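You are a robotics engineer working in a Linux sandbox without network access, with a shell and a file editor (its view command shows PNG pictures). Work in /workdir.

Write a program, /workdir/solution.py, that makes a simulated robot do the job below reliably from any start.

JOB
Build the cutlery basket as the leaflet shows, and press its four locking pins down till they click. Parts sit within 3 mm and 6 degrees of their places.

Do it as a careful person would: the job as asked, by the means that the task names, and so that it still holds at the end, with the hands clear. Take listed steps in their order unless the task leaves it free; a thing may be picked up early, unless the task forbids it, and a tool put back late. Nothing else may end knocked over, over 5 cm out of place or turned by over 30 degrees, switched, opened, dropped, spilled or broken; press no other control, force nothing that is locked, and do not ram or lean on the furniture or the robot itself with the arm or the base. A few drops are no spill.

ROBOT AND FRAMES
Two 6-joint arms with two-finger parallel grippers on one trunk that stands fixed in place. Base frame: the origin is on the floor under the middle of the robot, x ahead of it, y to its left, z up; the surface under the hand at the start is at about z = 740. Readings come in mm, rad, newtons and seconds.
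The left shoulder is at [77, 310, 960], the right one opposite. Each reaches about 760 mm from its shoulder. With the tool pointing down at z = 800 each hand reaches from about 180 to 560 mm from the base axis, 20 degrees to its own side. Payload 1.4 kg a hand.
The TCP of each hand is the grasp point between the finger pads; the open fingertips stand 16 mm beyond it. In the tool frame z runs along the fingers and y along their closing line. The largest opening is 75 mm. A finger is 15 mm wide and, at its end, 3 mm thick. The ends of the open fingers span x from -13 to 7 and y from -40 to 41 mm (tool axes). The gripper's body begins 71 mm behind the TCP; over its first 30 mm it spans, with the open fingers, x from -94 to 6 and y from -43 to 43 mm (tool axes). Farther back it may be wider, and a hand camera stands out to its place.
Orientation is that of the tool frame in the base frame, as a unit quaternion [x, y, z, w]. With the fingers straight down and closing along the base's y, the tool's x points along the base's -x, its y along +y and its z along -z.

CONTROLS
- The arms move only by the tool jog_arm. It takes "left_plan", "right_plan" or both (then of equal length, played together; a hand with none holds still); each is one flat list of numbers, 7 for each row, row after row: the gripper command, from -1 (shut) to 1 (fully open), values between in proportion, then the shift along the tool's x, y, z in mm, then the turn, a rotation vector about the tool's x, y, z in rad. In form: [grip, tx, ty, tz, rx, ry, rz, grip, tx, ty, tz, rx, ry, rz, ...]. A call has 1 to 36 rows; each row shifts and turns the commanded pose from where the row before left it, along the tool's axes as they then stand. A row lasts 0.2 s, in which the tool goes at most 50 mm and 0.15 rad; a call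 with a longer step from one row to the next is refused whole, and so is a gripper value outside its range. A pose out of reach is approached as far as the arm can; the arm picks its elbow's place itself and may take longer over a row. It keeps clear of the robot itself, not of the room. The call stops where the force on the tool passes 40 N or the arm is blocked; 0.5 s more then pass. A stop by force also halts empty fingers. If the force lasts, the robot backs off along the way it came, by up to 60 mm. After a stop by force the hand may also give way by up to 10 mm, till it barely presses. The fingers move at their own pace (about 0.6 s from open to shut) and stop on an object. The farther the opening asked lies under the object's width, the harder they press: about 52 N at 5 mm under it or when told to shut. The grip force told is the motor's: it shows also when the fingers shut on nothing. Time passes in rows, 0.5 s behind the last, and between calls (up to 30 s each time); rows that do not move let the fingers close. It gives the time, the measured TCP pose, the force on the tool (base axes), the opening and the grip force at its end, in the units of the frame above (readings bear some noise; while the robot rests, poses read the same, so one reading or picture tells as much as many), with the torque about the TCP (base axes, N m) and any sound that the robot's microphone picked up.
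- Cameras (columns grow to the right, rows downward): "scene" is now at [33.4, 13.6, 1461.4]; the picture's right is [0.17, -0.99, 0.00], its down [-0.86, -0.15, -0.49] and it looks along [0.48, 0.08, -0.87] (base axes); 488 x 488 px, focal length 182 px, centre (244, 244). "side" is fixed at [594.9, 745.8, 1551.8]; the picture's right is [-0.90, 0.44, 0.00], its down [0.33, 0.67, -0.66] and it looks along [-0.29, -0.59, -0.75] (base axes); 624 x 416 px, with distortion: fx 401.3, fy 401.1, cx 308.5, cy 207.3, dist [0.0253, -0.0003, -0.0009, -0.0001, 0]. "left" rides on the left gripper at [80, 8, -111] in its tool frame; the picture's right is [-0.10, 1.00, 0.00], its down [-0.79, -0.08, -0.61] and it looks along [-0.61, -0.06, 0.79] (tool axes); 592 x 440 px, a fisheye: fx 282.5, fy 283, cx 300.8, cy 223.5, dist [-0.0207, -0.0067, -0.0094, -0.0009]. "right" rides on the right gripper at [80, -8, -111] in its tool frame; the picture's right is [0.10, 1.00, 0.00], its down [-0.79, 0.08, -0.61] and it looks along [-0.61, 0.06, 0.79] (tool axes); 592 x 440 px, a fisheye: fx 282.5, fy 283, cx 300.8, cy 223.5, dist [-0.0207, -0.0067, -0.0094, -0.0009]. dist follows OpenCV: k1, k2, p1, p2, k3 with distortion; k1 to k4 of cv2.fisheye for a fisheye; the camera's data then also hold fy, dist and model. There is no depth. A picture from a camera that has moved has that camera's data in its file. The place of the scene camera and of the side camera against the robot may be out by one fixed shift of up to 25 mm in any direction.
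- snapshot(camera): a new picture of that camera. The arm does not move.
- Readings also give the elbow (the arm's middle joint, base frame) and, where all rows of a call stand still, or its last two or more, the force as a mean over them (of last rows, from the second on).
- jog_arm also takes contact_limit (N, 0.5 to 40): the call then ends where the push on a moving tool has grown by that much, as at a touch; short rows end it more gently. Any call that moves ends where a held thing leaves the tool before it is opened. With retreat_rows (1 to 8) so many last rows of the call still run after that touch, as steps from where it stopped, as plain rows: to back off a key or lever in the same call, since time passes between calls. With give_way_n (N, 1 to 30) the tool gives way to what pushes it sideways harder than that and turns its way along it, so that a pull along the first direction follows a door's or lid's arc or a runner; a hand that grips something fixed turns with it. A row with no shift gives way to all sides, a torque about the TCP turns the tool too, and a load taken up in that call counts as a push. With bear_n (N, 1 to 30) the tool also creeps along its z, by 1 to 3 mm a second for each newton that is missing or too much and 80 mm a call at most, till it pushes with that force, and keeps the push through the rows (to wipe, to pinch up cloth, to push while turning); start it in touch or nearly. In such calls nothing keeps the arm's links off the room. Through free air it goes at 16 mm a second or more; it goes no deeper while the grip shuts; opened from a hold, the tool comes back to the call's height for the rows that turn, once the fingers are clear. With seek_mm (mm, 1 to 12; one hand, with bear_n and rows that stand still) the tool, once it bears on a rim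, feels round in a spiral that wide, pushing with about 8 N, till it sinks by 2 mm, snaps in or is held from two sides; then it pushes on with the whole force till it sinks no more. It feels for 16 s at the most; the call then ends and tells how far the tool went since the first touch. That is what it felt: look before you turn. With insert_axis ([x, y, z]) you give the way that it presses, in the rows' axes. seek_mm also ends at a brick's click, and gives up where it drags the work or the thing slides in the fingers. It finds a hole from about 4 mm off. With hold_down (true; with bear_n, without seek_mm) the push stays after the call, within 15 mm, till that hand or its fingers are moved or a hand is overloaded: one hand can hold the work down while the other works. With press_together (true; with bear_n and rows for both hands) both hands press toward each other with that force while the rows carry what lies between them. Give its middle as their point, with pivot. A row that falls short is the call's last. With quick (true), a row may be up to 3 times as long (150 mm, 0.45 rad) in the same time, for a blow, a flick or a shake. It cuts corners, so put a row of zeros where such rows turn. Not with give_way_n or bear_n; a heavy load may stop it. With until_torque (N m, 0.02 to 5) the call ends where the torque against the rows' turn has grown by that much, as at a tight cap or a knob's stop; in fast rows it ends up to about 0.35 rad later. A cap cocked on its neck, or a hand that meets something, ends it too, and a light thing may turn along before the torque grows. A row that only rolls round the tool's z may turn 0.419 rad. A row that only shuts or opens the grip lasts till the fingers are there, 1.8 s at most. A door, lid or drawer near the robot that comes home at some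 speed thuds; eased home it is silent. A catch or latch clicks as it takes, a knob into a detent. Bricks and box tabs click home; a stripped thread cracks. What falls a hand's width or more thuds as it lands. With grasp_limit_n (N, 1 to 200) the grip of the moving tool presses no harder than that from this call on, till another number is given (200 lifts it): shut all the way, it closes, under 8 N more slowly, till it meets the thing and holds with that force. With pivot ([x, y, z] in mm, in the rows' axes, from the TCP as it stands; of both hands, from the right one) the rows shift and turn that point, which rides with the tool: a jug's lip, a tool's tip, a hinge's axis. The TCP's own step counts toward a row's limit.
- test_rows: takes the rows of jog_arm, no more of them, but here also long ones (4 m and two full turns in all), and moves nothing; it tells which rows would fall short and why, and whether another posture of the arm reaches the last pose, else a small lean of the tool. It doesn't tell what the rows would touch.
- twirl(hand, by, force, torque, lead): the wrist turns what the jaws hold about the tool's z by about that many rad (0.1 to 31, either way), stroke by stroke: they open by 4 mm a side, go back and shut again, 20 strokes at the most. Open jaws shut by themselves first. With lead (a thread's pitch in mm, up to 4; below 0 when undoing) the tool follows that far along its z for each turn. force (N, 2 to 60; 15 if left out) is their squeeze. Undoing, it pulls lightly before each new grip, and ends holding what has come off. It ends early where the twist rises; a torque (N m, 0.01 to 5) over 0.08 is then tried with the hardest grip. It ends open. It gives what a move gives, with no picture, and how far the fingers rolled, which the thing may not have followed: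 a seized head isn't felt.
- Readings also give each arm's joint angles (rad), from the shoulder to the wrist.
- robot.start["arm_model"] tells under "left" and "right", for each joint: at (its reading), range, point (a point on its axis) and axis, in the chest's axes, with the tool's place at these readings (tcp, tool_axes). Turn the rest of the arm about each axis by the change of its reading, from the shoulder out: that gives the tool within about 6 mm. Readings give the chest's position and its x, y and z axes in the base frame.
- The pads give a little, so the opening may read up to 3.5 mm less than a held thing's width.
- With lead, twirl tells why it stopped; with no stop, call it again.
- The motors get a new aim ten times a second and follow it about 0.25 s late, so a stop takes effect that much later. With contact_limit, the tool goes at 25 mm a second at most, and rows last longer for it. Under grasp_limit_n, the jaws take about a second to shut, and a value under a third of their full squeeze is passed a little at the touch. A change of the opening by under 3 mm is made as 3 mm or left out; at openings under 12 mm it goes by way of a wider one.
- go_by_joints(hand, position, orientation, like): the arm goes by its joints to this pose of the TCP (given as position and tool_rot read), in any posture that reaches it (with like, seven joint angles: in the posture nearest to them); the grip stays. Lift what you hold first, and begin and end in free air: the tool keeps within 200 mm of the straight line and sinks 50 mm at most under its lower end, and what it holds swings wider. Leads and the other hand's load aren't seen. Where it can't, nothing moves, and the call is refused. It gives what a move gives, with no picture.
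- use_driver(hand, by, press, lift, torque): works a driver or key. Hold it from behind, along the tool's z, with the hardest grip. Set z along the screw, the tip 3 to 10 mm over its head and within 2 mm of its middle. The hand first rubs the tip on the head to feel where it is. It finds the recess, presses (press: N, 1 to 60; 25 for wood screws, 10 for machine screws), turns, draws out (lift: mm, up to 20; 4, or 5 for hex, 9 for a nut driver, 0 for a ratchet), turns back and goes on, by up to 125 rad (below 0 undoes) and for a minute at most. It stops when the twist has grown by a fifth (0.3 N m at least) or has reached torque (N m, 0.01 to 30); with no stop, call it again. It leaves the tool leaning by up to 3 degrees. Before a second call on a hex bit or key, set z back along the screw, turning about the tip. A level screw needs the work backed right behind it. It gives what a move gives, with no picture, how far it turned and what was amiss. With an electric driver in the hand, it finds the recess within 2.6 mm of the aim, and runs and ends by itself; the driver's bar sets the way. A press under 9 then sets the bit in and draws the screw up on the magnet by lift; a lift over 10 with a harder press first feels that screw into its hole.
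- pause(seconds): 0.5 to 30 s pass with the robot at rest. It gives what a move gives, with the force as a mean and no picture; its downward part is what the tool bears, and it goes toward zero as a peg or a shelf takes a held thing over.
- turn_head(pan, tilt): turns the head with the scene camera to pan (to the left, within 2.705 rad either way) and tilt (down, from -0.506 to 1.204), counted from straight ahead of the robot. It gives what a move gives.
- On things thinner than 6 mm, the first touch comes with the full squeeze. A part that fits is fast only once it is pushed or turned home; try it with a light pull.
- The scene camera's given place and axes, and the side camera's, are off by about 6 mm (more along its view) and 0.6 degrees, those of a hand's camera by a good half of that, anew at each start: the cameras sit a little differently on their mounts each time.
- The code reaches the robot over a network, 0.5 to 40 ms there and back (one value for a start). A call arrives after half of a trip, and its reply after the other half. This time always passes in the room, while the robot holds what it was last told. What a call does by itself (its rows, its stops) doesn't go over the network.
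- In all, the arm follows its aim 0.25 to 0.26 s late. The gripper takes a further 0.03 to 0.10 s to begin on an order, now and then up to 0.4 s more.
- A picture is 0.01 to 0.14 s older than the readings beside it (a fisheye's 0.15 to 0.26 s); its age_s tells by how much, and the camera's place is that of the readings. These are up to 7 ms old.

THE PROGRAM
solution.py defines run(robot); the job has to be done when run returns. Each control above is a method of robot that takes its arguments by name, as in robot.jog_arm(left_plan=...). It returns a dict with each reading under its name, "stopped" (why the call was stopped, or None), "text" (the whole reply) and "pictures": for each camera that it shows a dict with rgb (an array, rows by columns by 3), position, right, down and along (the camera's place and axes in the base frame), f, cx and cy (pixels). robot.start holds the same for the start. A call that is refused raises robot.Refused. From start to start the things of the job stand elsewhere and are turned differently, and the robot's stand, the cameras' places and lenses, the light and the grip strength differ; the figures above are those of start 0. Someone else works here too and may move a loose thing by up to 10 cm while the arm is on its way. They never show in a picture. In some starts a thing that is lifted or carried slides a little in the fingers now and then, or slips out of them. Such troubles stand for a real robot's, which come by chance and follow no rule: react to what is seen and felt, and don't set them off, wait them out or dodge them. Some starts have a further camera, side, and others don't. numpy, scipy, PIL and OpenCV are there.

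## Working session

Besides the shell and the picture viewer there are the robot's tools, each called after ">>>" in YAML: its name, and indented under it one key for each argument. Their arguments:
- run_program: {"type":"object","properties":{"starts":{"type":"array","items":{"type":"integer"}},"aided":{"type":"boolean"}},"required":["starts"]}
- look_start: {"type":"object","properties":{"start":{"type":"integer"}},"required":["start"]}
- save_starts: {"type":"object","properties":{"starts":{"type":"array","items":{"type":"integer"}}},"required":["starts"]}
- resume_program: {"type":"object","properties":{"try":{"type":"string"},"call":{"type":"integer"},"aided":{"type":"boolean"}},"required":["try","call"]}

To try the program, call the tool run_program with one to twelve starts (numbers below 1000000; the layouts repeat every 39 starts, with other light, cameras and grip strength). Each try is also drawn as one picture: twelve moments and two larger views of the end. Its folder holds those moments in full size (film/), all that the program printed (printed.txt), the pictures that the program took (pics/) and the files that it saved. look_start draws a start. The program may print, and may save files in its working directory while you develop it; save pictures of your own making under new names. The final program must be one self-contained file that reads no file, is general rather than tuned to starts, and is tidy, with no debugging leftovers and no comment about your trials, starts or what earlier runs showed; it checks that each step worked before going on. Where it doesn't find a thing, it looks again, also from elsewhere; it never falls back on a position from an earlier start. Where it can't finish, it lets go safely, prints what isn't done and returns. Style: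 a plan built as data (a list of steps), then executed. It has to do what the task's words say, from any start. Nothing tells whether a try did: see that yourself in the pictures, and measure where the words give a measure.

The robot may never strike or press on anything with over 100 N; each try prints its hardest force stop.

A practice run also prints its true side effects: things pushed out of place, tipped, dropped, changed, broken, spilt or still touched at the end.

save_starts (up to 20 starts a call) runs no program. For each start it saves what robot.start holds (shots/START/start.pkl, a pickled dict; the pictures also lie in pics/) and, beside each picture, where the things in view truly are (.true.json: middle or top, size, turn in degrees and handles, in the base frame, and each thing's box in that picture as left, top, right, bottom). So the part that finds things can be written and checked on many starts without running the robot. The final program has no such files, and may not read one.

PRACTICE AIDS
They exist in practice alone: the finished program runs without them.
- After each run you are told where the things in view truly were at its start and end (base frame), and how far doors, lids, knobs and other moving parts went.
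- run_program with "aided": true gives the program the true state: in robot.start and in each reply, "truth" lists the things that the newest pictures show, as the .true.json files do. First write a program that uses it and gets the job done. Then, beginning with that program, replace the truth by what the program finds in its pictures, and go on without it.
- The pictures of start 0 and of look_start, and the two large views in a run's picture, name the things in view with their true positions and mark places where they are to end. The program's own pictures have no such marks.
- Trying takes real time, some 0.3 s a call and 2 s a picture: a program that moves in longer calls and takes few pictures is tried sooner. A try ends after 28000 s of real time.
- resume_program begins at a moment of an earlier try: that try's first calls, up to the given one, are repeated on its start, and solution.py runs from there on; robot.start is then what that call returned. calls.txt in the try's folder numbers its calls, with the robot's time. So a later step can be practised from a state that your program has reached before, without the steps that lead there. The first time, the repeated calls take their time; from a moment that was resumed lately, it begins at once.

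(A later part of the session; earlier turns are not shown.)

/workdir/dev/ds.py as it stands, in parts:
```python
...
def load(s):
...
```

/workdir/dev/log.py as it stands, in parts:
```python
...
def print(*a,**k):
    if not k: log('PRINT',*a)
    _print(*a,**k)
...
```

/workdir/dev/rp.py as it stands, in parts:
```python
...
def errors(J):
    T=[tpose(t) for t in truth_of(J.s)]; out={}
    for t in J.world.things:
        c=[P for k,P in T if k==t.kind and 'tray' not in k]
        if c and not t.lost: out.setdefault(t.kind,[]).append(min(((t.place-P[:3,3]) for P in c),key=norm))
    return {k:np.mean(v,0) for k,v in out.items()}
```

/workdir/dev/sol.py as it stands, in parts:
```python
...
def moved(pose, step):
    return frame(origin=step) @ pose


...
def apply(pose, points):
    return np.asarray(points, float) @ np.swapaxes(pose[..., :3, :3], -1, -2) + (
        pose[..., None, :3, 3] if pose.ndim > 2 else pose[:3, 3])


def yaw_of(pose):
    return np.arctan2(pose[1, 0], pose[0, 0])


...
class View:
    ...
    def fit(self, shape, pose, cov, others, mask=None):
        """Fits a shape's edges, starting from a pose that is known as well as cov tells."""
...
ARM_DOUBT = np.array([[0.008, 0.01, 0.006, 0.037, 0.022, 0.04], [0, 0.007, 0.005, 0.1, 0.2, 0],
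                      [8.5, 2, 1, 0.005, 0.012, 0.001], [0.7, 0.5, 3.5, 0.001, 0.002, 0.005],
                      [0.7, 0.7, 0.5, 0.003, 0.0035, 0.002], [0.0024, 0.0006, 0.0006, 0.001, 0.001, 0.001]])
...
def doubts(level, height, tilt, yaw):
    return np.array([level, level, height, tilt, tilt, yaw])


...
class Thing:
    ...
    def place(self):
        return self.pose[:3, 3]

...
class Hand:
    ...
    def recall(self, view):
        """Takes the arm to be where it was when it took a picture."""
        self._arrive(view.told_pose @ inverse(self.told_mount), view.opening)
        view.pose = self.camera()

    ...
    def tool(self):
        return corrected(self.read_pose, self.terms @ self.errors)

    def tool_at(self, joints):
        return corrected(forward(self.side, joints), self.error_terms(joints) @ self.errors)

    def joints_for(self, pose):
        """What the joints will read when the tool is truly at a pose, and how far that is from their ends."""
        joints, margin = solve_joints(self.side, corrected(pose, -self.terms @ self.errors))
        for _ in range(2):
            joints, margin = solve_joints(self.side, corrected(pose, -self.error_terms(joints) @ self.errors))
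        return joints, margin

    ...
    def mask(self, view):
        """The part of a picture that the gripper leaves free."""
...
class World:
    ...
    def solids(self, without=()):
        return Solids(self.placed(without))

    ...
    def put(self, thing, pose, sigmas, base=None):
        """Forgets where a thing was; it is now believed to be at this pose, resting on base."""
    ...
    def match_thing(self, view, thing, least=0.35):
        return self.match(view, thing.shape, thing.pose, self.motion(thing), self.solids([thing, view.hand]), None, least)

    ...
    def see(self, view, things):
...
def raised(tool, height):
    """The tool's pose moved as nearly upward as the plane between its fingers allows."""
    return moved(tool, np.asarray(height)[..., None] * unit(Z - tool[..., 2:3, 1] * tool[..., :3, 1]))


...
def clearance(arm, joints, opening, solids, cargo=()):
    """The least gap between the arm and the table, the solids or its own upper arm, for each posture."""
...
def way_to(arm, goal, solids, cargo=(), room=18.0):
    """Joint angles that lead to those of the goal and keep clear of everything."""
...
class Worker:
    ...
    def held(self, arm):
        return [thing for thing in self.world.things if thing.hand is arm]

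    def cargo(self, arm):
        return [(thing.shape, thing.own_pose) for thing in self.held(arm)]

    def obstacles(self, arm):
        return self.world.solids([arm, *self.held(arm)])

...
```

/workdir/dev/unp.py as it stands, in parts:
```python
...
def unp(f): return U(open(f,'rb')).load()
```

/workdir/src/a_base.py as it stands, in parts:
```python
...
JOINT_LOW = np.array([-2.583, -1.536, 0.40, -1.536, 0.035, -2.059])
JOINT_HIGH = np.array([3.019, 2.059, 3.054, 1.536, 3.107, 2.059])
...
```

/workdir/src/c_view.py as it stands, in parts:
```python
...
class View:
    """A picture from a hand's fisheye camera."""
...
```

```bash
cd /workdir; cat src/d_world.py
```

```text
# ---------------------------------------------------------------- the filter

# How far an arm may be out: the joints' zeros, their sag under weight, the arm's foot and the tool's
# place; then the rest, which changes slowly with posture, and the gears' play, which changes fast.
ARM_DOUBT = np.array([[0.008, 0.01, 0.006, 0.037, 0.022, 0.04], [0, 0.007, 0.005, 0.1, 0.2, 0],
                      [8.5, 2, 1, 0.005, 0.012, 0.001], [0.7, 0.5, 3.5, 0.001, 0.002, 0.005],
                      [0.7, 0.7, 0.5, 0.003, 0.0035, 0.002], [0.0024, 0.0006, 0.0006, 0.001, 0.001, 0.001]])
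DRIFT_TRAVEL, PLAY_TRAVEL = 0.6, 0.015
MOUNT_DOUBT = np.array([2.2, 2.2, 3.8, 0.005, 0.005, 0.005])
EDGE_DOUBT = np.diag(np.repeat([0.15, 0.0007], 3) ** 2)
MIDDLE = np.array([400.0, 0.0, 750.0])


def doubts(level, height, tilt, yaw):
    return np.array([level, level, height, tilt, tilt, yaw])


def corrected(pose, error):
    return frame(rot(error[..., 3:]) @ pose[..., :3, :3], pose[..., :3, 3] + error[..., :3])


SEAT_DOUBT = doubts(0.5, 0.7, 0.012, 0.003)


class Thing:
    """Its pose is given in the base frame or, while a hand holds it, in that tool's frame."""

    def __init__(self, kind, pose, index, base):
        self.kind, self.shape, self.own_pose, self.index = kind, SHAPES[kind], pose, index
        self.base, self.hand, self.fit = base, None, None
        self.lost, self.locked, self.haunts, self.misses = False, False, [], []

    @property
    def pose(self):
        return self.hand.tool() @ self.own_pose if self.hand else self.own_pose

    @property
    def place(self):
        return self.pose[:3, 3]

    @property
    def root(self):
        return self.base.root if self.base else self

    @property
    def missing(self):
        return self.lost or self.root.lost

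    def rides_on(self, other):
        return self is other or (self.base is not None and self.base.rides_on(other))


class Hand:
    """What is known of an arm: its readings, and how far the truth lies from them."""

    def __init__(self, side, world, start):
        self.side, self.world, self.outward = side, world, 1 if side == "left" else -1
        self.errors = np.zeros(ARM_DOUBT.size)
        self.index, self.mount_index = world.grow(ARM_DOUBT.ravel()), world.grow(MOUNT_DOUBT)
        self.joints = np.delete(start[side + "_joint angles"], 2)
        self.read(start)
        self.mount = self.told_mount = inverse(self.read_pose) @ View(start["pictures"][side]).told_pose
        world.hands.append(self)
        slopes = np.zeros((3, len(world.cov)))
        slopes[:, self.index] = self.error_terms(np.array([0.3, 0.4, 1.5, 1.1, np.pi / 2, 0]))[:3]
        world.update(slopes, np.eye(3) / 3.5 ** 2, np.zeros(3))
        world.prior = world.cov.copy()

    def read(self, reply):
        pose = forward(self.side, np.delete(reply[self.side + "_joint angles"], 2))
        pose[:3, 3] = reply[self.side + "_position"]
        self._arrive(pose, max(0.0, reply[self.side + "_opening"]))

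    def recall(self, view):
        """Takes the arm to be where it was when it took a picture."""
        self._arrive(view.told_pose @ inverse(self.told_mount), view.opening)
        view.pose = self.camera()

    def _arrive(self, pose, opening):
        joints = solve_joints(self.side, pose)[0]
        travel = abs(joints - self.joints)
        kept = np.exp(-np.concatenate([np.full(6, norm(travel) / DRIFT_TRAVEL), travel / PLAY_TRAVEL]))
        self.errors[-12:] *= kept
        self.world.fade(self.index[-12:], kept, ARM_DOUBT[-2:].ravel())
        self.joints, self.opening, self.read_pose, self.terms = joints, opening, pose, self.error_terms(joints)

    def error_terms(self, joints):
        """The TCP's shift and the tool's turn that each of the arm's errors gives."""
        pose, motions = forward(self.side, joints), joint_motions(self.side, joints)
        here = frame(origin=pose[..., :3, 3])
        terms = [motions, motions * gravity_loads(self.side, joints)[..., None, :],
                 adjoint(frame(origin=MIDDLE)), adjoint(pose), adjoint(here), motions]
        return adjoint(inverse(here)) @ np.concatenate(np.broadcast_arrays(*terms), -1)

    def tool(self):
        return corrected(self.read_pose, self.terms @ self.errors)

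    def tool_at(self, joints):
        return corrected(forward(self.side, joints), self.error_terms(joints) @ self.errors)

    def joints_for(self, pose):
        """What the joints will read when the tool is truly at a pose, and how far that is from their ends."""
        joints, margin = solve_joints(self.side, corrected(pose, -self.terms @ self.errors))
        for _ in range(2):
            joints, margin = solve_joints(self.side, corrected(pose, -self.error_terms(joints) @ self.errors))
        return joints, margin

    def parts(self):
        """The shapes that make up the arm, with their poses."""
        _, (_, shoulder, elbow, wrist, centre, _), hinges = chain(self.side, self.joints)
        return [(gripper_shape(self.side, self.opening), self.tool()), (UPPER_ARM_ROD, along(elbow - shoulder, shoulder)),
                (FOREARM_ROD, along(elbow - wrist, wrist + 20 * Z)), (WRIST_MOTOR, along(self.outward * hinges[4], centre))]

    def camera(self):
        return self.tool() @ self.mount

    def motion(self, of_camera=False):
        """How the tool or the camera moves with the filter's state."""
        motion = np.zeros((6, len(self.world.cov)))
        motion[:, self.index] = adjoint(frame(origin=self.tool()[:3, 3])) @ self.terms
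        if of_camera:
            motion[:, self.mount_index] = adjoint(self.camera())
        return motion

    def mask(self, view):
        """The part of a picture that the gripper leaves free."""
        covered = np.zeros(view.lens.shape, np.uint8)
        for way, back, pad in finger_lines(self.side, self.opening):
            corners = np.vstack([back, pad[0] + 2.2 * (pad[1] - pad[0]), pad[0], back[0] - 19 * X])
            outline = view.project(apply(inverse(self.mount), corners))
            cv2.fillPoly(covered, [np.rint(outline).astype(np.int32)], 1)
            covered[int(outline[len(back) - 1, 1]):, 105:495] = 1
        return view.lens * (cv2.dilate(covered, np.ones((7, 7), np.uint8)) == 0)


class World:
    """The poses of all things and the arms' errors, with their joint covariance."""

    def __init__(self):
        self.cov = self.prior = np.zeros((0, 0))
        self.things, self.hands = [], []
        self.fixtures = [(STAND, np.eye(4))]
        self.daring = 0

    def forget(self):
        self.things, self.cov = [], self.prior.copy()
        for hand in self.hands:
            hand.errors, hand.mount = 0 * hand.errors, hand.told_mount

    def mistrust(self):
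        """Allows that what was learnt of the arms is partly wrong."""
        self.cov[:len(self.prior), :len(self.prior)] += 0.04 * self.prior

    def grow(self, sigmas):
        index = len(self.cov) + np.arange(len(sigmas))
        self.cov = np.pad(self.cov, (0, len(sigmas)))
        self.cov[index, index] = np.square(sigmas)
        return index

    def fade(self, index, kept, sigmas):
        self.cov[index] *= kept[:, None]
        self.cov[:, index] *= kept
        self.cov[index, index] += (1 - kept ** 2) * sigmas ** 2

    def of(self, *kinds):
        return [thing for thing in self.things if thing.kind in kinds]

    def family(self, thing):
        """A thing and all that rests on it."""
        return [rider for rider in self.things if rider.rides_on(thing)]

    def placed(self, without=()):
        """The shapes and poses of all things and arms but those named, and those that are lost."""
        arms = [part for hand in self.hands if hand not in without for part in hand.parts()]
        return [(thing.shape, thing.pose) for thing in self.things if thing not in without and not thing.missing] + arms + self.fixtures

    def solids(self, without=()):
        return Solids(self.placed(without))

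    def motion(self, thing):
        motion = thing.hand.motion() if thing.hand else np.zeros((6, len(self.cov)))
        motion[:, thing.index] = adjoint(thing.pose)
        return motion

    def _tie(self, thing, pose, motion, sigmas):
        """From now on the thing's error is that motion, and a doubt of its own."""
        link = np.eye(len(self.cov))
        link[thing.index] = np.linalg.solve(adjoint(pose), motion)
        self.cov = link @ self.cov @ link.T
        self.cov[thing.index, thing.index] += np.square(sigmas)

    def add(self, kind, pose, sigmas, base=None):
        thing = Thing(kind, pose, self.grow(np.zeros(6)), base)
        self.things.append(thing)
        self.put(thing, pose, sigmas, base)
        return thing

    def put(self, thing, pose, sigmas, base=None):
        """Forgets where a thing was; it is now believed to be at this pose, resting on base."""
        change = pose @ inverse(thing.pose)
        self._tie(thing, pose, self.motion(base) if base else np.zeros((6, len(self.cov))), sigmas)
        thing.own_pose, thing.base, thing.hand = pose, base, None
        for rider in self.things:
            if rider.base is thing:
                self.put(rider, change @ rider.pose, SEAT_DOUBT, thing)

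    def turn_over(self, thing, turn):
        """Gives a thing another of the frames in which it looks the same."""
        self._tie(thing, thing.pose @ turn, self.motion(thing), np.zeros(6))
        thing.own_pose = thing.own_pose @ turn

    def hand_over(self, thing, hand, sigmas, base=None):
        """A hand takes the thing, or with None lets go of it."""
        pose = thing.pose
        self._tie(thing, pose, self.motion(thing) - (hand.motion() if hand else 0), sigmas)
        thing.own_pose, thing.hand, thing.base = inverse(hand.tool()) @ pose if hand else pose, hand, base

    def regrip(self, thing, pose, spread):
        """The held thing now has this pose in the tool, give or take spread times a unit error."""
        self.cov[thing.index], self.cov[:, thing.index] = 0, 0
        self.cov[np.ix_(thing.index, thing.index)] = spread @ spread.T
        thing.own_pose = pose

    def loosen(self, thing, sigmas, pivot=None):
        """The thing may have moved by so much in its own or a pivot's frame, with all that rests on it."""
        spread = np.zeros((len(self.cov), 6))
        for rider in self.family(thing):
            spread[rider.index] = adjoint(inverse(rider.pose) @ (thing.pose if pivot is None else pivot)) * sigmas
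        self.cov += spread @ spread.T

    def doubt(self, thing, base, points):
        """The largest standard error in where points of a thing are against another, along x, y and z."""
        motion = self.motion(thing) - (self.motion(base) if base else 0)
        slopes = adjoint(frame(origin=-apply(thing.pose, points)))[:, :3] @ motion
        return np.sqrt(dot(slopes @ self.cov, slopes)).max(0)

    def update(self, slopes, weight, pull):
        """Takes in a measurement of slopes @ state, given by its normal equations."""
        cross = self.cov @ slopes.T
        gain = cross @ np.linalg.inv(np.eye(len(pull)) + weight @ slopes @ cross)
        self.cov -= gain @ weight @ cross.T
        self.cov = (self.cov + self.cov.T) / 2
        step = gain @ pull
        for thing in self.things:
            thing.own_pose = nudged(thing.own_pose, step[thing.index])
        for hand in self.hands:
            hand.errors += step[hand.index]
            hand.mount = nudged(hand.mount, step[hand.mount_index])

    def match(self, view, shape, pose, motion, others, mask=None, least=0.35):
        """Fits a shape to a picture and, where enough of its edges show, learns from that."""
        view.pose = view.hand.camera()
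        slopes = np.linalg.solve(adjoint(pose), motion - view.hand.motion(of_camera=True))
        fit = view.fit(shape, pose, slopes @ self.cov @ slopes.T + EDGE_DOUBT, others, mask)
        if fit.points >= 12 and fit.support > least + 2.5 / fit.points + 0.025 * min(fit.leap, 5):
            soften = np.linalg.inv(np.eye(6) + fit.weight @ EDGE_DOUBT * (1 + fit.leap ** 2))
            self.update(slopes, soften @ fit.weight, soften @ fit.pull)
            fit.used = True
        return fit

    def match_thing(self, view, thing, least=0.35):
        return self.match(view, thing.shape, thing.pose, self.motion(thing), self.solids([thing, view.hand]), None, least)

    def backing(self, views, things):
        """How well pictures bear out some things; nothing is learnt from them."""
        fits = []
        for view in views:
            view.hand.recall(view)
            fits += [self.match_thing(view, thing, least=1) for thing in things]
        return merit(fits)

    def reconsider(self, view, root, sigmas, bar, pivot=None):
        """Takes a thing to have moved if its support is under the bar, and far better at a pose within these doubts."""
        view.pose, cov = view.hand.camera(), self.cov.copy()
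        witnesses = [rider for rider in self.family(root) if rider is root or "divider" in rider.kind]
        thing = max(witnesses, key=lambda rider: len(
            view.outline(rider.shape, rider.pose, self.solids([rider, view.hand]), view.free)[0]))
        stayed = self.match_thing(view, thing, least=1)
        if stayed.support < bar:
            self.loosen(root, sigmas, pivot)
            strayed = self.match_thing(view, thing, least=1)
            if strayed.support > stayed.support + 0.12 and merit([strayed]) > max(merit([stayed]) + 0.1, 0.42):
                return self.see(view, [thing])
        self.cov = cov

    def view_of(self, hand, picture):
        """A picture just taken; the fingers in it tell how the camera sits."""
        view = View(picture)
        view.hand, view.opening = hand, hand.opening
        hand.recall(view)
        held = Solids([(thing.shape, thing.pose) for thing in self.things if thing.hand is hand])
        self.match(view, fingers_shape(hand.side, hand.opening), hand.tool(), hand.motion(), held, view.lens, 0.45)
        view.free, view.pose = hand.mask(view), hand.camera()
        return view

    def see(self, view, things):
        view.hand.recall(view)
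        for thing in things:
            for _ in range(3):
                thing.fit = self.match_thing(view, thing)
                if not thing.fit.used or thing.fit.leap < 3:
                    break
        view.pose = view.hand.camera()

    def study(self, views, things):
        """Learns from several pictures, beginning with those that show the first of the things best."""
        views = list(views)
        while views:
            best = max(views, key=lambda view: self.backing([view], things[:1]))
            views.remove(best)
            self.see(best, things)
```

View /tmp/m.png

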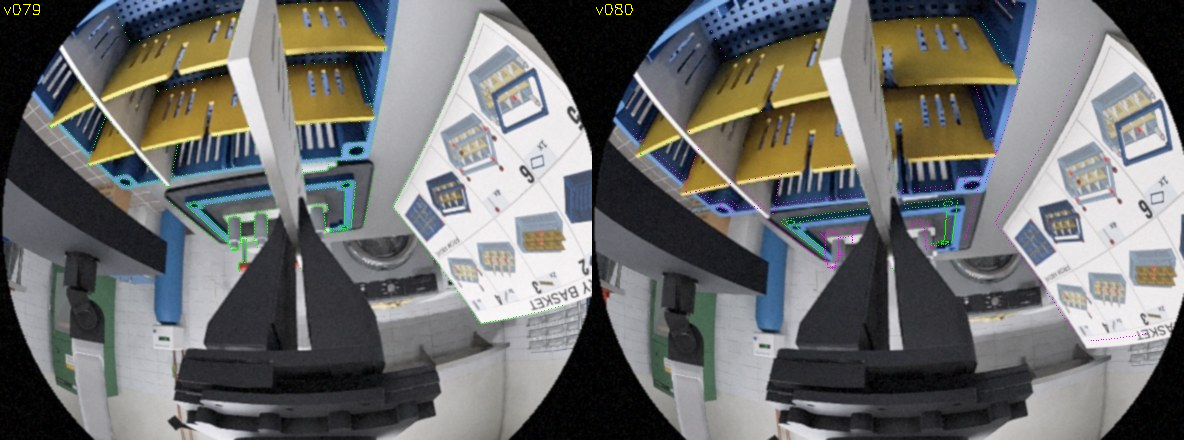

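```bash
cd /workdir; cat dev/unp.py; cat dev/rp2.py; ls runs/023_start56/pics | tail -22; sed -n '/    def fit(/,/^def /p' src/c_view.py
```

```text
import pickle,sol
class U(pickle.Unpickler):
    def persistent_load(s,p): return getattr(sol,p[2:]) if p[0]=='c' else sol.SHAPES[p[2:]] if p[0]=='s' else None
def unp(f): return U(open(f,'rb')).load()
"""Views that followed a pickled job."""
from ds import *
from unp import unp
def after(d,call,count,drop=True,opening=32):
    J=unp(f'/workdir/runs/{d}/job{call}.pkl'); w=J.world; V=[]; w.daring=0
    thing=J.errand.thing
    if drop and thing.hand: w.hand_over(thing,None,np.zeros(6)); thing.lost=True
    fs=sorted((int(f.split('/')[-1].split('_')[0]),f) for f in glob.glob(f'/workdir/runs/{d}/pics/*.png') if 'left' in f or 'right' in f)
    names={int(l.split()[0]):l.split()[-1] for l in open(f'/workdir/runs/{d}/calls.txt') if l.strip() and l.split()[0].isdigit()}
    for n,(_,f) in zip([n for n in names if names[n]=='snapshot'],[x for x in fs if x[0]]):
        if n>call and len(V)<count:
            p=json.load(open(f[:-3]+'json')); p['rgb']=cv2.imread(f)[...,::-1]; arm=J.left if 'left' in f else J.right; arm.opening=opening
            class R:
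                def snapshot(s,camera): return {'pictures':{camera:p}}
            J.robot=R(); V.append(J.look(arm)); V[-1].n=n
    return J,thing,V
def show(view,shape,pose,others=None,scale=1,col=(0,0,255)):
    im=cv2.resize((255*(np.clip(view.rgb[...,::-1],0,255)/255)**.8).astype('u1'),None,fx=scale,fy=scale,interpolation=cv2.INTER_CUBIC)
    if pose is not None:
        for p in view.outline(shape,pose,others or Solids([]),view.free)[0]:
            x,y=int((p[0]+.5)*scale),int((p[1]+.5)*scale); im[y-1:y+1,x-1:x+1]=col
    return im
251_left.json
251_left.png
253_left.json
253_left.png
258_left.json
258_left.png
260_left.json
260_left.png
282_left.json
282_left.png
287_left.json
287_left.png
289_left.json
289_left.png
294_left.json
294_left.png
296_left.json
296_left.png
302_left.json
302_left.png
304_left.json
304_left.png
    def fit(self, shape, pose, cov, others, mask=None):
        """Fits a shape's edges, starting from a pose that is known as well as cov tells."""
        mask = self.free if mask is None else mask
        root, found, dice = root_of(cov), np.zeros(6), np.random.default_rng(0)
        for spread in (1.0, 0.25, 0.0):
            pixel, normal, slopes, rows = self.outline(shape, nudged(pose, root @ found), others, mask)
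            if len(pixel) < 6:
                return Fit(np.zeros(6), np.zeros((6, 6)), np.zeros(6))
            gains = slopes @ root
            doubt = spread * np.percentile(norm(gains), 80)
            reach = int(np.clip(3 * doubt + 3, 3, 50))
            places, strengths = self.edges_near(pixel, normal, rows[:, 9], reach, mask)
            tries = found + 1.3 * spread * dice.normal(size=(int(np.clip(10 * doubt, 1, 70)), 6))
            tries[0] = found
            products = (gains[:, :, None] * gains[:, None]).reshape(-1, 36)
            points = np.arange(len(pixel))
            worth = min(1.0, 60 / len(pixel))
            for blur in np.geomspace(max(1.2, 0.7 * doubt), 0.7, 9 if spread else 4):
                shifts = (tries - found) @ gains.T
                index = np.clip(np.rint((shifts + reach) / self.STEP).astype(int), 0, places.shape[1] - 1)
                edge = places[points, index]
                near = strengths[points, index] * np.exp(-0.5 * ((edge - shifts) / (1.3 * blur)) ** 2)
                weights = near * worth / blur ** 2
                pulls = (weights * (edge + gains @ found)) @ gains
                tries = np.linalg.solve((weights @ products).reshape(-1, 6, 6) + np.eye(6), pulls[..., None])[..., 0]
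            best = np.argmax(worth * near.sum(1) - 0.4 * dot(tries, tries))
            guess, found = root @ found, tries[best]
        weights = weights[best]
        return Fit(root @ found, slopes.T @ (weights[:, None] * slopes), (weights * (edge[best] + slopes @ guess)) @ slopes,
                   len(pixel), near[best].mean())
```

```bash
cd /workdir/dev; cat > t36.py <<'E'
from unp import *
import numpy as np
np.set_printoptions(precision=3,suppress=True,linewidth=200)
for c in (111,156,222,228):
    J=unp(f'/workdir/runs/023_start56/job{c}.pkl'); w=J.world
    d=np.sqrt(np.abs(np.diag(w.cov)))+1e-12; e=np.linalg.eigvalsh(w.cov/d/d[:,None])
    print(c,e.min(),e.max(),np.diag(w.cov).min(),w.cov.shape)
    for a in J.arms: print(' ',a.side,(a.errors/(sol.ARM_DOUBT.ravel()+1e-9)).round(1).tolist(), (a.mount[:3,3]-a.told_mount[:3,3]))
    for t in w.things: print('   ',t.kind,t.place.round(1),round(np.degrees(sol.yaw_of(t.pose)),1),d[t.index].round(3),t.fit and (t.fit.points,round(t.fit.support,2),round(t.fit.leap,1),t.fit.used)) if c in(156,222) else 0
E
python3 t36.py
```

```text
111 -1.7160682186318488e-16 24.39245121596359 0.0 (192, 192)
  right [-0.3, -0.2, -0.1, 0.2, -0.1, -0.5, 0.0, 0.8, 0.0, 1.2, 0.6, 0.0, 0.6, -0.2, 0.6, -0.2, -0.5, 0.0, 1.0, 0.4, -0.4, -0.4, -1.8, -0.2, -0.1, 0.0, 0.1, -0.1, -0.1, -0.0, -0.0, -0.0, -0.0, 0.0, 0.0, -0.0] [-7.05  -1.615  9.325]
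  left [-1.0, -0.8, -0.6, -2.1, -1.2, -0.7, 0.0, 1.4, -0.3, 0.4, 0.7, 0.0, -1.9, 1.1, 1.4, 0.9, -0.4, 0.0, 0.7, 1.0, -0.5, 0.8, -0.7, -0.3, -0.0, 0.0, -0.0, -0.0, 0.0, -0.0, -0.0, -0.0, 0.0, -0.0, -0.0, 0.0] [-2.98   2.285 10.247]
156 -7.342286499929277e-16 24.24191918574057 0.0 (192, 192)
  right [-0.5, -0.1, 0.2, 0.1, -0.2, -0.5, 0.0, 0.5, 0.1, 1.3, 0.6, 0.0, 0.5, -0.2, 0.2, -0.6, -0.3, -0.0, 1.2, 0.6, -0.5, -0.1, -2.1, -0.3, -0.0, -0.0, 0.0, 0.0, -0.0, 0.0, 0.0, -0.0, -0.0, 0.0, -0.0, -0.0] [-7.035 -1.457  9.45 ]
  left [-0.9, -0.8, -0.4, -2.1, -1.3, -0.7, 0.0, 1.2, -0.1, 0.2, 0.7, 0.0, -1.9, 1.5, 1.4, 1.0, -0.5, -0.1, 0.8, -0.1, -0.4, 1.1, -1.2, 0.1, -0.6, 1.1, 0.8, -0.4, 0.7, -0.4, -0.3, -0.0, -0.1, -0.0, -0.2, -0.0] [-2.959  2.147 10.34 ]
    basket [364.7 -96.5 740.8] 0.4 [1.256 1.016 0.134 0.001 0.001 0.003] (48, np.float64(0.6), np.float64(0.3), True)
    rail [ 383.4 -447.7  743.7] 3.9 [1.829 1.005 0.166 0.    0.    0.003] (0, 0.0, np.float64(0.0), False)
    rail tray [ 383.7 -449.4  739.8] 4.0 [1.831 1.011 0.181 0.001 0.001 0.003] (0, 0.0, np.float64(0.0), False)
    pin [ 310.  -481.7  748.7] 4.0 [1.924 1.097 0.278 0.006 0.004 0.004] (0, 0.0, np.float64(0.0), False)
    pin [ 361.8 -477.8  748.6] 4.0 [1.928 1.107 0.266 0.006 0.005 0.004] (0, 0.0, np.float64(0.0), False)
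    pin [ 411.2 -474.7  748.6] 4.0 [1.924 1.131 0.268 0.006 0.004 0.004] (0, 0.0, np.float64(0.0), False)
    pin [ 462.3 -471.8  748.9] 4.0 [1.92  1.159 0.224 0.005 0.004 0.004] (0, 0.0, np.float64(0.0), False)
    long divider [363.3 -63.1 746.5] 0.4 [1.263 1.027 0.263 0.002 0.002 0.003] (9, np.float64(0.57), np.float64(0.2), False)
    divider tray [374.2 170.  739.9] 0.4 [1.385 1.025 0.094 0.001 0.001 0.003] (24, np.float64(0.9), np.float64(0.6), True)
    long divider [ 364.9 -129.5  746.4] 0.3 [1.283 1.018 0.173 0.001 0.001 0.003] (0, 0.0, np.float64(0.0), False)
    short divider [439.3 123.7 762.7] 153.6 [1.334 0.421 1.097 0.003 0.004 0.002] (80, np.float64(0.92), np.float64(0.4), True)
    short divider [374.3 214.  745.8] 0.3 [1.45  1.022 0.191 0.001 0.001 0.003] (0, 0.0, np.float64(0.0), False)
    short divider [373.8 259.2 746.1] 0.4 [1.531 1.03  0.209 0.002 0.001 0.003] (0, 0.0, np.float64(0.0), False)
    leaflet [ 611.1 -258.8  747. ] -0.5 [1.267 1.443 0.718 0.002 0.001 0.003] (99, np.float64(0.93), np.float64(0.4), True)
    post [ 451.9 -291.1  747.8] 4.3 [0.972 1.267 1.582 0.006 0.012 0.   ] (0, 0.0, np.float64(0.0), False)
    post [ 307.  -426.2  785.1] 0.0 [2.   2.   2.5  0.05 0.05 0.  ] (0, 0.0, np.float64(0.0), False)
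    post [ 357.3 -422.5  784.8] 0.0 [2.   2.   2.5  0.05 0.05 0.  ] (0, 0.0, np.float64(0.0), False)
    post [ 457.7 -415.2  785.1] 0.4 [2.   2.   2.5  0.05 0.05 0.  ] (0, 0.0, np.float64(0.0), False)
222 -2.6934771207007085e-16 18.694263455447356 0.0 (192, 192)
  right [-0.5, -0.2, 0.5, 0.1, -0.1, -0.6, 0.0, 0.5, -0.1, 1.0, 0.7, 0.0, 0.6, -0.6, 0.2, -0.5, -0.4, 0.1, 1.5, 0.7, -0.9, -0.1, -2.0, -0.4, -0.0, -0.1, -0.0, -0.0, -0.0, 0.0, -0.0, 0.0, 0.0, 0.0, 0.0, -0.0] [-8.083 -1.303 10.484]
  left [-0.9, -0.5, -1.2, -2.0, -1.3, -0.6, 0.0, 0.9, 0.0, 0.4, 0.8, 0.0, -2.0, 1.7, 2.1, 1.3, -0.5, -0.1, 0.9, -0.4, -0.1, 1.1, -0.9, 0.3, -1.4, 1.3, -1.3, -0.3, -0.3, 1.3, -1.2, 0.7, 0.3, -0.1, 0.1, 0.3] [-2.786  2.107 10.516]
    basket [ 377.3 -103.3  741.1] 0.7 [1.068 0.892 0.163 0.001 0.001 0.004] (263, np.float64(0.48), np.float64(7.7), False)
    rail [ 384.8 -447.8  743.7] 4.0 [0.968 0.634 0.162 0.    0.    0.002] (286, np.float64(0.37), np.float64(0.5), True)
    rail tray [ 385.1 -449.4  739.8] 4.1 [0.969 0.64  0.176 0.    0.001 0.003] (92, np.float64(0.22), np.float64(0.4), False)
    pin [ 311.5 -481.7  749.1] 4.1 [1.036 0.784 0.238 0.005 0.003 0.003] (0, 0.0, np.float64(0.0), False)
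    pin [ 363.3 -477.6  749. ] 4.1 [1.047 0.782 0.234 0.005 0.004 0.003] (0, 0.0, np.float64(0.0), False)
    pin [ 412.7 -474.6  748.9] 4.1 [1.043 0.778 0.235 0.005 0.004 0.003] (0, 0.0, np.float64(0.0), False)
    pin [ 463.7 -471.5  749.1] 4.1 [1.038 0.771 0.211 0.004 0.003 0.003] (0, 0.0, np.float64(0.0), False)
    long divider [375.5 -69.9 746.6] 0.7 [1.097 0.889 0.178 0.001 0.001 0.004] (86, np.float64(0.64), np.float64(0.4), True)
    divider tray [375.4 169.4 739.8] 0.4 [1.192 0.638 0.093 0.001 0.001 0.002] (0, 0.0, np.float64(0.0), False)
    long divider [ 377.6 -136.3  746.4] 0.7 [1.046 0.893 0.177 0.001 0.001 0.004] (71, np.float64(0.23), np.float64(0.8), False)
    short divider [ 310.1 -103.6  746.6] 90.7 [0.938 1.088 0.331 0.003 0.003 0.004] (49, np.float64(0.05), np.float64(0.2), False)
    short divider [433.1 -98.3 823.5] -89.6 [0.808 0.157 0.987 0.003 0.008 0.002] (34, np.float64(0.83), np.float64(0.3), True)
    short divider [374.8 258.8 746.3] 0.5 [1.345 0.639 0.182 0.001 0.001 0.002] (0, 0.0, np.float64(0.0), False)
    leaflet [ 613.  -259.   746.9] -0.4 [0.727 0.867 0.425 0.001 0.001 0.002] (104, np.float64(0.29), np.float64(1.8), False)
    post [ 451.4 -291.7  750.7] 4.8 [0.532 0.787 0.867 0.004 0.007 0.   ] (0, 0.0, np.float64(0.0), False)
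    post [ 307.5 -427.   785. ] 0.0 [0.946 0.762 0.326 0.014 0.007 0.   ] (71, np.float64(0.24), np.float64(0.8), False)
    post [ 357.4 -423.2  785.8] 0.0 [0.938 0.717 0.326 0.012 0.006 0.   ] (12, np.float64(0.1), np.float64(0.1), False)
    post [ 457.5 -415.6  785.6] 0.4 [0.937 0.758 0.356 0.01  0.006 0.   ] (25, np.float64(0.15), np.float64(0.2), False)
228 -2.6988716722818417e-16 18.69012176451252 0.0 (192, 192)
  right [-0.5, -0.2, 0.5, 0.1, -0.1, -0.6, 0.0, 0.5, -0.1, 1.0, 0.7, 0.0, 0.6, -0.6, 0.2, -0.5, -0.4, 0.1, 1.5, 0.7, -0.9, -0.1, -2.0, -0.4, -0.0, -0.1, -0.0, -0.0, -0.0, 0.0, -0.0, 0.0, 0.0, 0.0, 0.0, -0.0] [-8.083 -1.303 10.484]
  left [-0.9, -0.5, -1.2, -2.0, -1.3, -0.6, 0.0, 0.9, 0.0, 0.4, 0.8, 0.0, -2.0, 1.7, 2.1, 1.3, -0.5, -0.1, 0.9, -0.4, -0.1, 1.1, -0.9, 0.3, -0.6, 0.6, -0.6, -0.1, -0.1, 0.6, -0.2, 0.0, 0.0, -0.0, 0.0, 0.1] [-2.786  2.107 10.516]
```

```bash
cd /workdir/dev; sed -n '/^class Fit/,/^def merit/p' ../src/c_view.py; sed -n '/^def merit/,/^$/p' ../src/c_view.py; cat >> rp2.py <<'E'
def pictures(d):
    fs=sorted((int(f.split('/')[-1].split('_')[0]),f) for f in glob.glob(f'/workdir/runs/{d}/pics/*.png') if 'left' in f or 'right' in f)
    out=[None]
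    for n,f in fs:
        if n: out.append(f)
    return out
def picture(f):
    p=json.load(open(f[:-3]+'json')); p['rgb']=cv2.imread(f)[...,::-1]; return p
E
cat > t36.py <<'E'
from rp2 import *
np.set_printoptions(precision=3,suppress=True,linewidth=200)
d='023_start56'; P=pictures(d)
for v in (78,79,80):
    J=unp(f'/workdir/runs/{d}/job222.pkl'); w=J.world; arm=J.left
    w.put(J.basket,moved(J.basket.pose,np.array([-11.6,6.8,0])),doubts(1,.1,.001,.004))
    p=picture(P[v]); print(P[v],{k:p[k] for k in p if k in('age_s',)})
    view=View(p); view.hand,view.opening=arm,3.2; arm.recall(view); view.free=arm.mask(view)
    print(arm.joints)
    big=[t for t in w.things if t.kind in('basket','leaflet','rail','rail tray','long divider')]
    print([ (t.kind,f.points,round(f.support,2),round(f.leap,1)) for t in big for f in [w.match_thing(view,t,1)]])
    i=arm.index[-6:]; w.cov[i,i]+=np.array([.005,.005,.005,.015,.015,.015])**2
    print([ (t.kind,f.points,round(f.support,2),round(f.leap,1)) for t in big for f in [w.match_thing(view,t,1)]])
    w.see(view,big); w.see(view,big)
    print([ (t.kind,f.points,round(f.support,2),round(f.leap,1)) for t in big for f in [t.fit]],arm.errors[-6:],J.basket.place)
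E
python3 t36.py
```

```text
class Fit:
    """A shape fitted to a picture: the step from the guess, and what the edges tell of it."""
    step: np.ndarray
    weight: np.ndarray
    pull: np.ndarray
    points: int = 0
    support: float = 0.0
    used: bool = False

    @property
    def leap(self):
        return norm(self.step[:3]) / 2 + 100 * norm(self.step[3:5])


def merit(fits):
def merit(fits):
    """How well some fits bear out a guess, from 0 to 1; a few edge points prove little."""
    return sum(fit.points * fit.support for fit in fits) / (20 + sum(fit.points for fit in fits))

/workdir/runs/023_start56/pics/253_left.png {'age_s': 0.197}
[0.311 0.171 2.315 0.24  1.752 0.302]
[('basket', 132, np.float64(0.49), np.float64(1.1)), ('rail', 0, 0.0, np.float64(0.0)), ('rail tray', 0, 0.0, np.float64(0.0)), ('long divider', 28, np.float64(0.6), np.float64(0.8)), ('long divider', 15, np.float64(0.96), np.float64(1.1)), ('leaflet', 81, np.float64(0.94), np.float64(2.8))]
[('basket', 133, np.float64(0.49), np.float64(1.1)), ('rail', 0, 0.0, np.float64(0.0)), ('rail tray', 0, 0.0, np.float64(0.0)), ('long divider', 27, np.float64(0.6), np.float64(0.7)), ('long divider', 15, np.float64(0.98), np.float64(2.6)), ('leaflet', 81, np.float64(0.95), np.float64(3.0))]
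[('basket', 138, np.float64(0.47), np.float64(0.2)), ('rail', 0, 0.0, np.float64(0.0)), ('rail tray', 0, 0.0, np.float64(0.0)), ('long divider', 29, np.float64(0.58), np.float64(0.2)), ('long divider', 15, np.float64(0.97), np.float64(0.4)), ('leaflet', 81, np.float64(0.95), np.float64(0.1))] [ 0.001  0.    -0.001 -0.005 -0.002 -0.008] [365.549 -96.227 741.144]
/workdir/runs/023_start56/pics/258_left.png {'age_s': 0.193}
[ 0.735  1.042  0.52   1.263  1.225 -0.73 ]
[('basket', 221, np.float64(0.88), np.float64(1.2)), ('rail', 284, np.float64(0.85), np.float64(1.4)), ('rail tray', 106, np.float64(0.84), np.float64(1.8)), ('long divider', 70, np.float64(0.85), np.float64(3.2)), ('long divider', 86, np.float64(0.68), np.float64(3.0)), ('leaflet', 119, np.float64(0.9), np.float64(0.6))]
[('basket', 220, np.float64(0.89), np.float64(1.4)), ('rail', 282, np.float64(0.86), np.float64(1.9)), ('rail tray', 104, np.float64(0.87), np.float64(2.8)), ('long divider', 60, np.float64(0.86), np.float64(3.9)), ('long divider', 60, np.float64(0.85), np.float64(4.4)), ('leaflet', 118, np.float64(0.95), np.float64(2.7))]
[('basket', 219, np.float64(0.89), np.float64(0.2)), ('rail', 284, np.float64(0.86), np.float64(0.1)), ('rail tray', 109, np.float64(0.84), np.float64(0.2)), ('long divider', 87, np.float64(0.66), np.float64(0.3)), ('long divider', 86, np.float64(0.68), np.float64(0.4)), ('leaflet', 119, np.float64(0.8), np.float64(0.4))] [-0.007  0.001  0.001  0.001 -0.002 -0.002] [366.316 -96.91  741.09 ]
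/workdir/runs/023_start56/pics/260_left.png {'age_s': 0.192}
[ 0.742  1.044  0.641  1.162  1.218 -0.741]
[('basket', 219, np.float64(0.18), np.float64(1.4)), ('rail', 286, np.float64(0.37), np.float64(0.2)), ('rail tray', 92, np.float64(0.22), np.float64(0.5)), ('long divider', 76, np.float64(0.66), np.float64(4.1)), ('long divider', 69, np.float64(0.04), np.float64(1.7)), ('leaflet', 104, np.float64(0.29), np.float64(1.8))]
[('basket', 241, np.float64(0.81), np.float64(7.8)), ('rail', 278, np.float64(0.82), np.float64(10.6)), ('rail tray', 90, np.float64(0.77), np.float64(11.2)), ('long divider', 71, np.float64(0.83), np.float64(8.6)), ('long divider', 70, np.float64(0.65), np.float64(8.3)), ('leaflet', 102, np.float64(0.94), np.float64(10.0))]
[('basket', 226, np.float64(0.87), np.float64(0.1)), ('rail', 284, np.float64(0.85), np.float64(0.1)), ('rail tray', 79, np.float64(0.85), np.float64(0.3)), ('long divider', 86, np.float64(0.7), np.float64(0.2)), ('long divider', 69, np.float64(0.64), np.float64(0.5)), ('leaflet', 101, np.float64(0.84), np.float64(0.5))] [ 0.001  0.008  0.007  0.011 -0.003 -0.008] [366.309 -96.851 741.081]
```

```bash
cd /workdir/dev; cat > t36.py <<'E'
from rp2 import *
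np.set_printoptions(precision=2,suppress=True,linewidth=200)
d='023_start56'; print(JOINT_LOW,JOINT_HIGH)
for c in (222,228,234,242):
    J=unp(f'/workdir/runs/{d}/job{c}.pkl'); w=J.world; arm=J.left
    print(c,arm.joints,arm.aim,arm.tool()[:3,3],arm.tool()[:3,2],clearance(arm, arm.joints, arm.gap, w.solids(J.arms + J.held(arm)), J.cargo(arm)),arm.joints_for(raised(arm.tool(),40)))
E
python3 t36.py; sed -n '/^def solve_joints/,/^def /p' ../src/a_base.py
cd /workdir/runs; for f in 019*/log.txt 020*/log.txt 022*/log.txt 023*/log.txt; do grep -H -E " ba:[0-9]{3}/0\.[0-4][0-9]!.* le:[0-9]+/0\.[0-3][0-9]!" $f | cut -c1-170; done | head -40
```

```text
[-2.58 -1.54  0.4  -1.54  0.04 -2.06] [3.02 2.06 3.05 1.54 3.11 2.06]
222 [ 0.74  1.04  0.64  1.16  1.22 -0.74] [ 0.73  1.05  0.6   1.18  1.21 -0.73] [432.5  -92.57 890.58] [ 0.01 -0.5  -0.87] 0.9305238723754883 (array([ 0.74,  1.17,  0.24,  1.44,  1.22, -0.74]), np.float64(-0.19289124491149423))
228 [ 0.72  1.16  0.38  1.48  1.16 -0.75] [ 0.72  1.15  0.4   1.47  1.17 -0.75] [410.77 -69.63 896.77] [-0.13 -0.44 -0.89] 6.749978065490723 (array([ 0.71,  1.16,  0.24,  1.62,  1.16, -0.76]), np.float64(-0.30142391224005227))
234 [ 0.68  1.12  0.46  1.47  1.09 -0.78] [ 0.68  1.13  0.45  1.48  1.09 -0.79] [409.31 -57.75 898.11] [-0.18 -0.47 -0.87] 7.235607147216797 (array([ 0.67,  1.16,  0.24,  1.65,  1.09, -0.8 ]), np.float64(-0.3007778715590753))
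242 [0.33 0.05 2.27 0.34 1.65 0.26] [0.32 0.06 2.26 0.39 1.76 0.31] [367.48 185.44 880.11] [ 0.52 -0.14 -0.84] 24.300662994384766 (array([ 0.32, -0.02,  2.17,  0.51,  1.64,  0.25]), np.float64(0.8847921284520859))
def solve_joints(side, pose):
    """Joint angles for tool poses, and how far (rad) they keep from the joints' ends."""
    pose = sided(side, pose)
    tool_x, tool_z = pose[..., :3, 0], pose[..., :3, 2]
    centre = pose[..., :3, 3] - HAND * tool_z - TCP_OFFSET * tool_x - SHOULDER
    swing = np.arctan2(centre[..., 1], centre[..., 0])
    out = np.stack([np.cos(swing), np.sin(swing), 0 * swing], -1)
    pitch = np.arctan2(dot(tool_z, out), tool_z[..., 2]) % (2 * np.pi)
    lean = np.arccos(np.clip(dot(tool_z, np.cross(Z, out)), -1, 1))
    axes = wrist_axes(swing, pitch, lean)[3]
    roll = np.arctan2(dot(tool_x, axes[..., 1]), dot(tool_x, axes[..., 0]))
    reach = dot(centre, out) - SHOULDER_OUT - WRIST * np.sin(pitch)
    rise = centre[..., 2] - WRIST * np.cos(pitch)
    cos = (reach ** 2 + rise ** 2 - UPPER_ARM ** 2 - FOREARM ** 2) / (2 * UPPER_ARM * FOREARM)
    bend = np.arccos(np.clip(cos, -1, 1))
    lift = np.arctan2(reach, rise) - np.arctan2(FOREARM * np.sin(bend), UPPER_ARM + FOREARM * np.cos(bend))
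    elbow = bend + FOREARM_BEND
    q = np.stack([swing, lift, elbow, pitch - lift - elbow, lean, roll], -1)
    return q, np.minimum(q - JOINT_LOW, JOINT_HIGH - q).min(-1) - np.maximum(cos - 1, 0)


def gravity_loads(side, q):
020_start51/log.txt:[658|335]   v132 l ba:245/0.48! raT:31/0.09! pi:24/0.52(3.4) lo*:9/0.00! le:89/0.10! rel [ 4.5  2.7 18. ][ 4.4  4.9 27.2] sd [1.6 2.8 4.4] in [21.3  1
023_start56/log.txt:[461|222]   v80 l ba:263/0.48! raT:92/0.22! lo:71/0.23! sh:49/0.05! sh*:34/0.83 le:104/0.29! po:71/0.24! po:25/0.15! rel [ -4.5 -10.7  77.9][ -4.5 -11
```

```bash
cd /workdir/dev; cat > t36.py <<'E'
from rp2 import *
np.set_printoptions(precision=2,suppress=True,linewidth=200)
d='023_start56'
J=unp(f'/workdir/runs/{d}/job234.pkl'); w=J.world; arm=J.left
goal=np.array([0.33,0.05,2.27,0.34,1.65,0.26])
path=way_to(arm,goal,J.obstacles(arm),J.cargo(arm))
g=clearance(arm,path,0,J.obstacles(arm),J.cargo(arm))
sh,po=J.cargo(arm)[0]
for q,c in zip(path,g): print(q,arm.tool_at(q)[:3,3],round(c,1),apply(arm.tool_at(q)@po,[(-98,0,0),(98,0,0)]).round().tolist())
E
python3 t36.py; ls /workdir/runs/023_start56/film
```

```text
[ 0.68  1.12  0.46  1.47  1.09 -0.78] [409.31 -57.75 898.11] 7.2 [[397.0, 37.0, 835.0], [395.0, -159.0, 829.0]]
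[ 0.68  1.12  0.46  1.47  1.09 -0.78] [409.31 -57.75 898.11] 7.2 [[397.0, 37.0, 835.0], [395.0, -159.0, 829.0]]
[ 0.68  1.12  0.46  1.47  1.09 -0.78] [409.31 -57.75 898.11] 7.2 [[397.0, 37.0, 835.0], [395.0, -159.0, 829.0]]
[ 0.68  1.12  0.46  1.47  1.09 -0.78] [409.31 -57.75 898.11] 7.2 [[397.0, 37.0, 835.0], [395.0, -159.0, 829.0]]
[ 0.68  1.12  0.46  1.47  1.09 -0.78] [409.31 -57.75 898.11] 7.2 [[397.0, 37.0, 835.0], [395.0, -159.0, 829.0]]
[ 0.68  1.12  0.46  1.47  1.09 -0.78] [409.31 -57.75 898.11] 7.2 [[397.0, 37.0, 835.0], [395.0, -159.0, 829.0]]
[ 0.68  1.12  0.46  1.47  1.09 -0.78] [409.31 -57.75 898.11] 7.2 [[397.0, 37.0, 835.0], [395.0, -159.0, 829.0]]
[ 0.68  1.12  0.46  1.47  1.09 -0.78] [409.31 -57.75 898.11] 7.2 [[397.0, 37.0, 835.0], [395.0, -159.0, 829.0]]
[ 0.68  1.12  0.46  1.47  1.09 -0.78] [409.31 -57.75 898.11] 7.2 [[397.0, 37.0, 835.0], [395.0, -159.0, 829.0]]
[ 0.68  1.12  0.46  1.47  1.09 -0.78] [409.31 -57.75 898.11] 7.2 [[397.0, 37.0, 835.0], [395.0, -159.0, 829.0]]
[ 0.68  1.12  0.46  1.47  1.09 -0.78] [409.31 -57.75 898.11] 7.2 [[397.0, 37.0, 835.0], [395.0, -159.0, 829.0]]
[ 0.65  1.03  0.6   1.39  1.14 -0.69] [421.82 -39.99 905.52] 10.7 [[399.0, 54.0, 846.0], [421.0, -140.0, 833.0]]
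[ 0.62  0.95  0.73  1.3   1.19 -0.6 ] [431.82 -20.89 912.22] 18.8 [[398.0, 71.0, 854.0], [444.0, -118.0, 837.0]]
[ 0.59  0.86  0.87  1.22  1.24 -0.5 ] [439.3   -0.69 918.07] 21.1 [[394.0, 88.0, 861.0], [465.0, -94.0, 842.0]]
[ 0.55  0.77  1.    1.14  1.3  -0.41] [444.26  20.39 922.95] 23.0 [[389.0, 103.0, 867.0], [484.0, -67.0, 846.0]]
[ 0.52  0.68  1.14  1.05  1.35 -0.31] [446.78  42.11 926.77] 39.3 [[382.0, 117.0, 870.0], [499.0, -39.0, 849.0]]
[ 0.49  0.6   1.27  0.97  1.4  -0.22] [446.91  64.27 929.44] 41.7 [[373.0, 130.0, 872.0], [511.0, -8.0, 853.0]]
[ 0.46  0.51  1.41  0.88  1.45 -0.12] [444.77  86.66 930.9 ] 49.5 [[364.0, 142.0, 871.0], [520.0, 24.0, 856.0]]
[ 0.43  0.42  1.54  0.8   1.5  -0.03] [440.47 109.1  931.09] 71.9 [[355.0, 152.0, 869.0], [526.0, 57.0, 858.0]]
[0.39 0.34 1.68 0.72 1.55 0.07] [434.14 131.43 930.  ] 100.6 [[345.0, 162.0, 865.0], [528.0, 91.0, 860.0]]
[0.36 0.25 1.81 0.63 1.6  0.16] [425.92 153.52 927.62] 92.8 [[335.0, 170.0, 860.0], [526.0, 126.0, 861.0]]
[0.33 0.16 1.95 0.55 1.65 0.26] [415.97 175.22 923.95] 82.5 [[327.0, 178.0, 853.0], [522.0, 160.0, 862.0]]
[0.33 0.15 1.98 0.53 1.65 0.26] [412.12 176.51 919.82] 79.8 [[323.0, 180.0, 849.0], [518.0, 162.0, 858.0]]
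[0.33 0.14 2.01 0.51 1.65 0.26] [408.2  177.83 915.69] 77.1 [[319.0, 181.0, 845.0], [514.0, 163.0, 854.0]]
[0.33 0.13 2.04 0.49 1.65 0.26] [404.19 179.18 911.57] 72.4 [[315.0, 182.0, 840.0], [510.0, 164.0, 849.0]]
[0.33 0.12 2.07 0.47 1.65 0.26] [400.09 180.55 907.44] 66.5 [[311.0, 184.0, 836.0], [506.0, 166.0, 845.0]]
[0.33 0.11 2.1  0.45 1.65 0.26] [395.92 181.95 903.32] 60.7 [[307.0, 185.0, 832.0], [501.0, 167.0, 841.0]]
[0.33 0.1  2.12 0.43 1.65 0.26] [391.66 183.39 899.21] 54.7 [[302.0, 186.0, 828.0], [497.0, 169.0, 837.0]]
[0.33 0.09 2.15 0.42 1.65 0.26] [387.32 184.84 895.1 ] 48.8 [[298.0, 188.0, 824.0], [493.0, 170.0, 833.0]]
[0.33 0.08 2.18 0.4  1.65 0.26] [382.9  186.33 891.  ] 42.7 [[294.0, 189.0, 820.0], [488.0, 171.0, 829.0]]
[0.33 0.07 2.21 0.38 1.65 0.26] [378.41 187.84 886.92] 36.6 [[289.0, 191.0, 816.0], [484.0, 173.0, 825.0]]
[0.33 0.06 2.24 0.36 1.65 0.26] [373.84 189.38 882.84] 30.5 [[284.0, 192.0, 812.0], [479.0, 175.0, 821.0]]
[0.33 0.05 2.27 0.34 1.65 0.26] [369.19 190.94 878.78] 24.3 [[280.0, 194.0, 808.0], [475.0, 176.0, 817.0]]
00_0s.png
01_27s.png
02_69s.png
03_93s.png
04_124s.png
05_157s.png
06_186s.png
07_232s.png
08_293s.png
09_378s.png
10_468s.png
11_554s.png
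```

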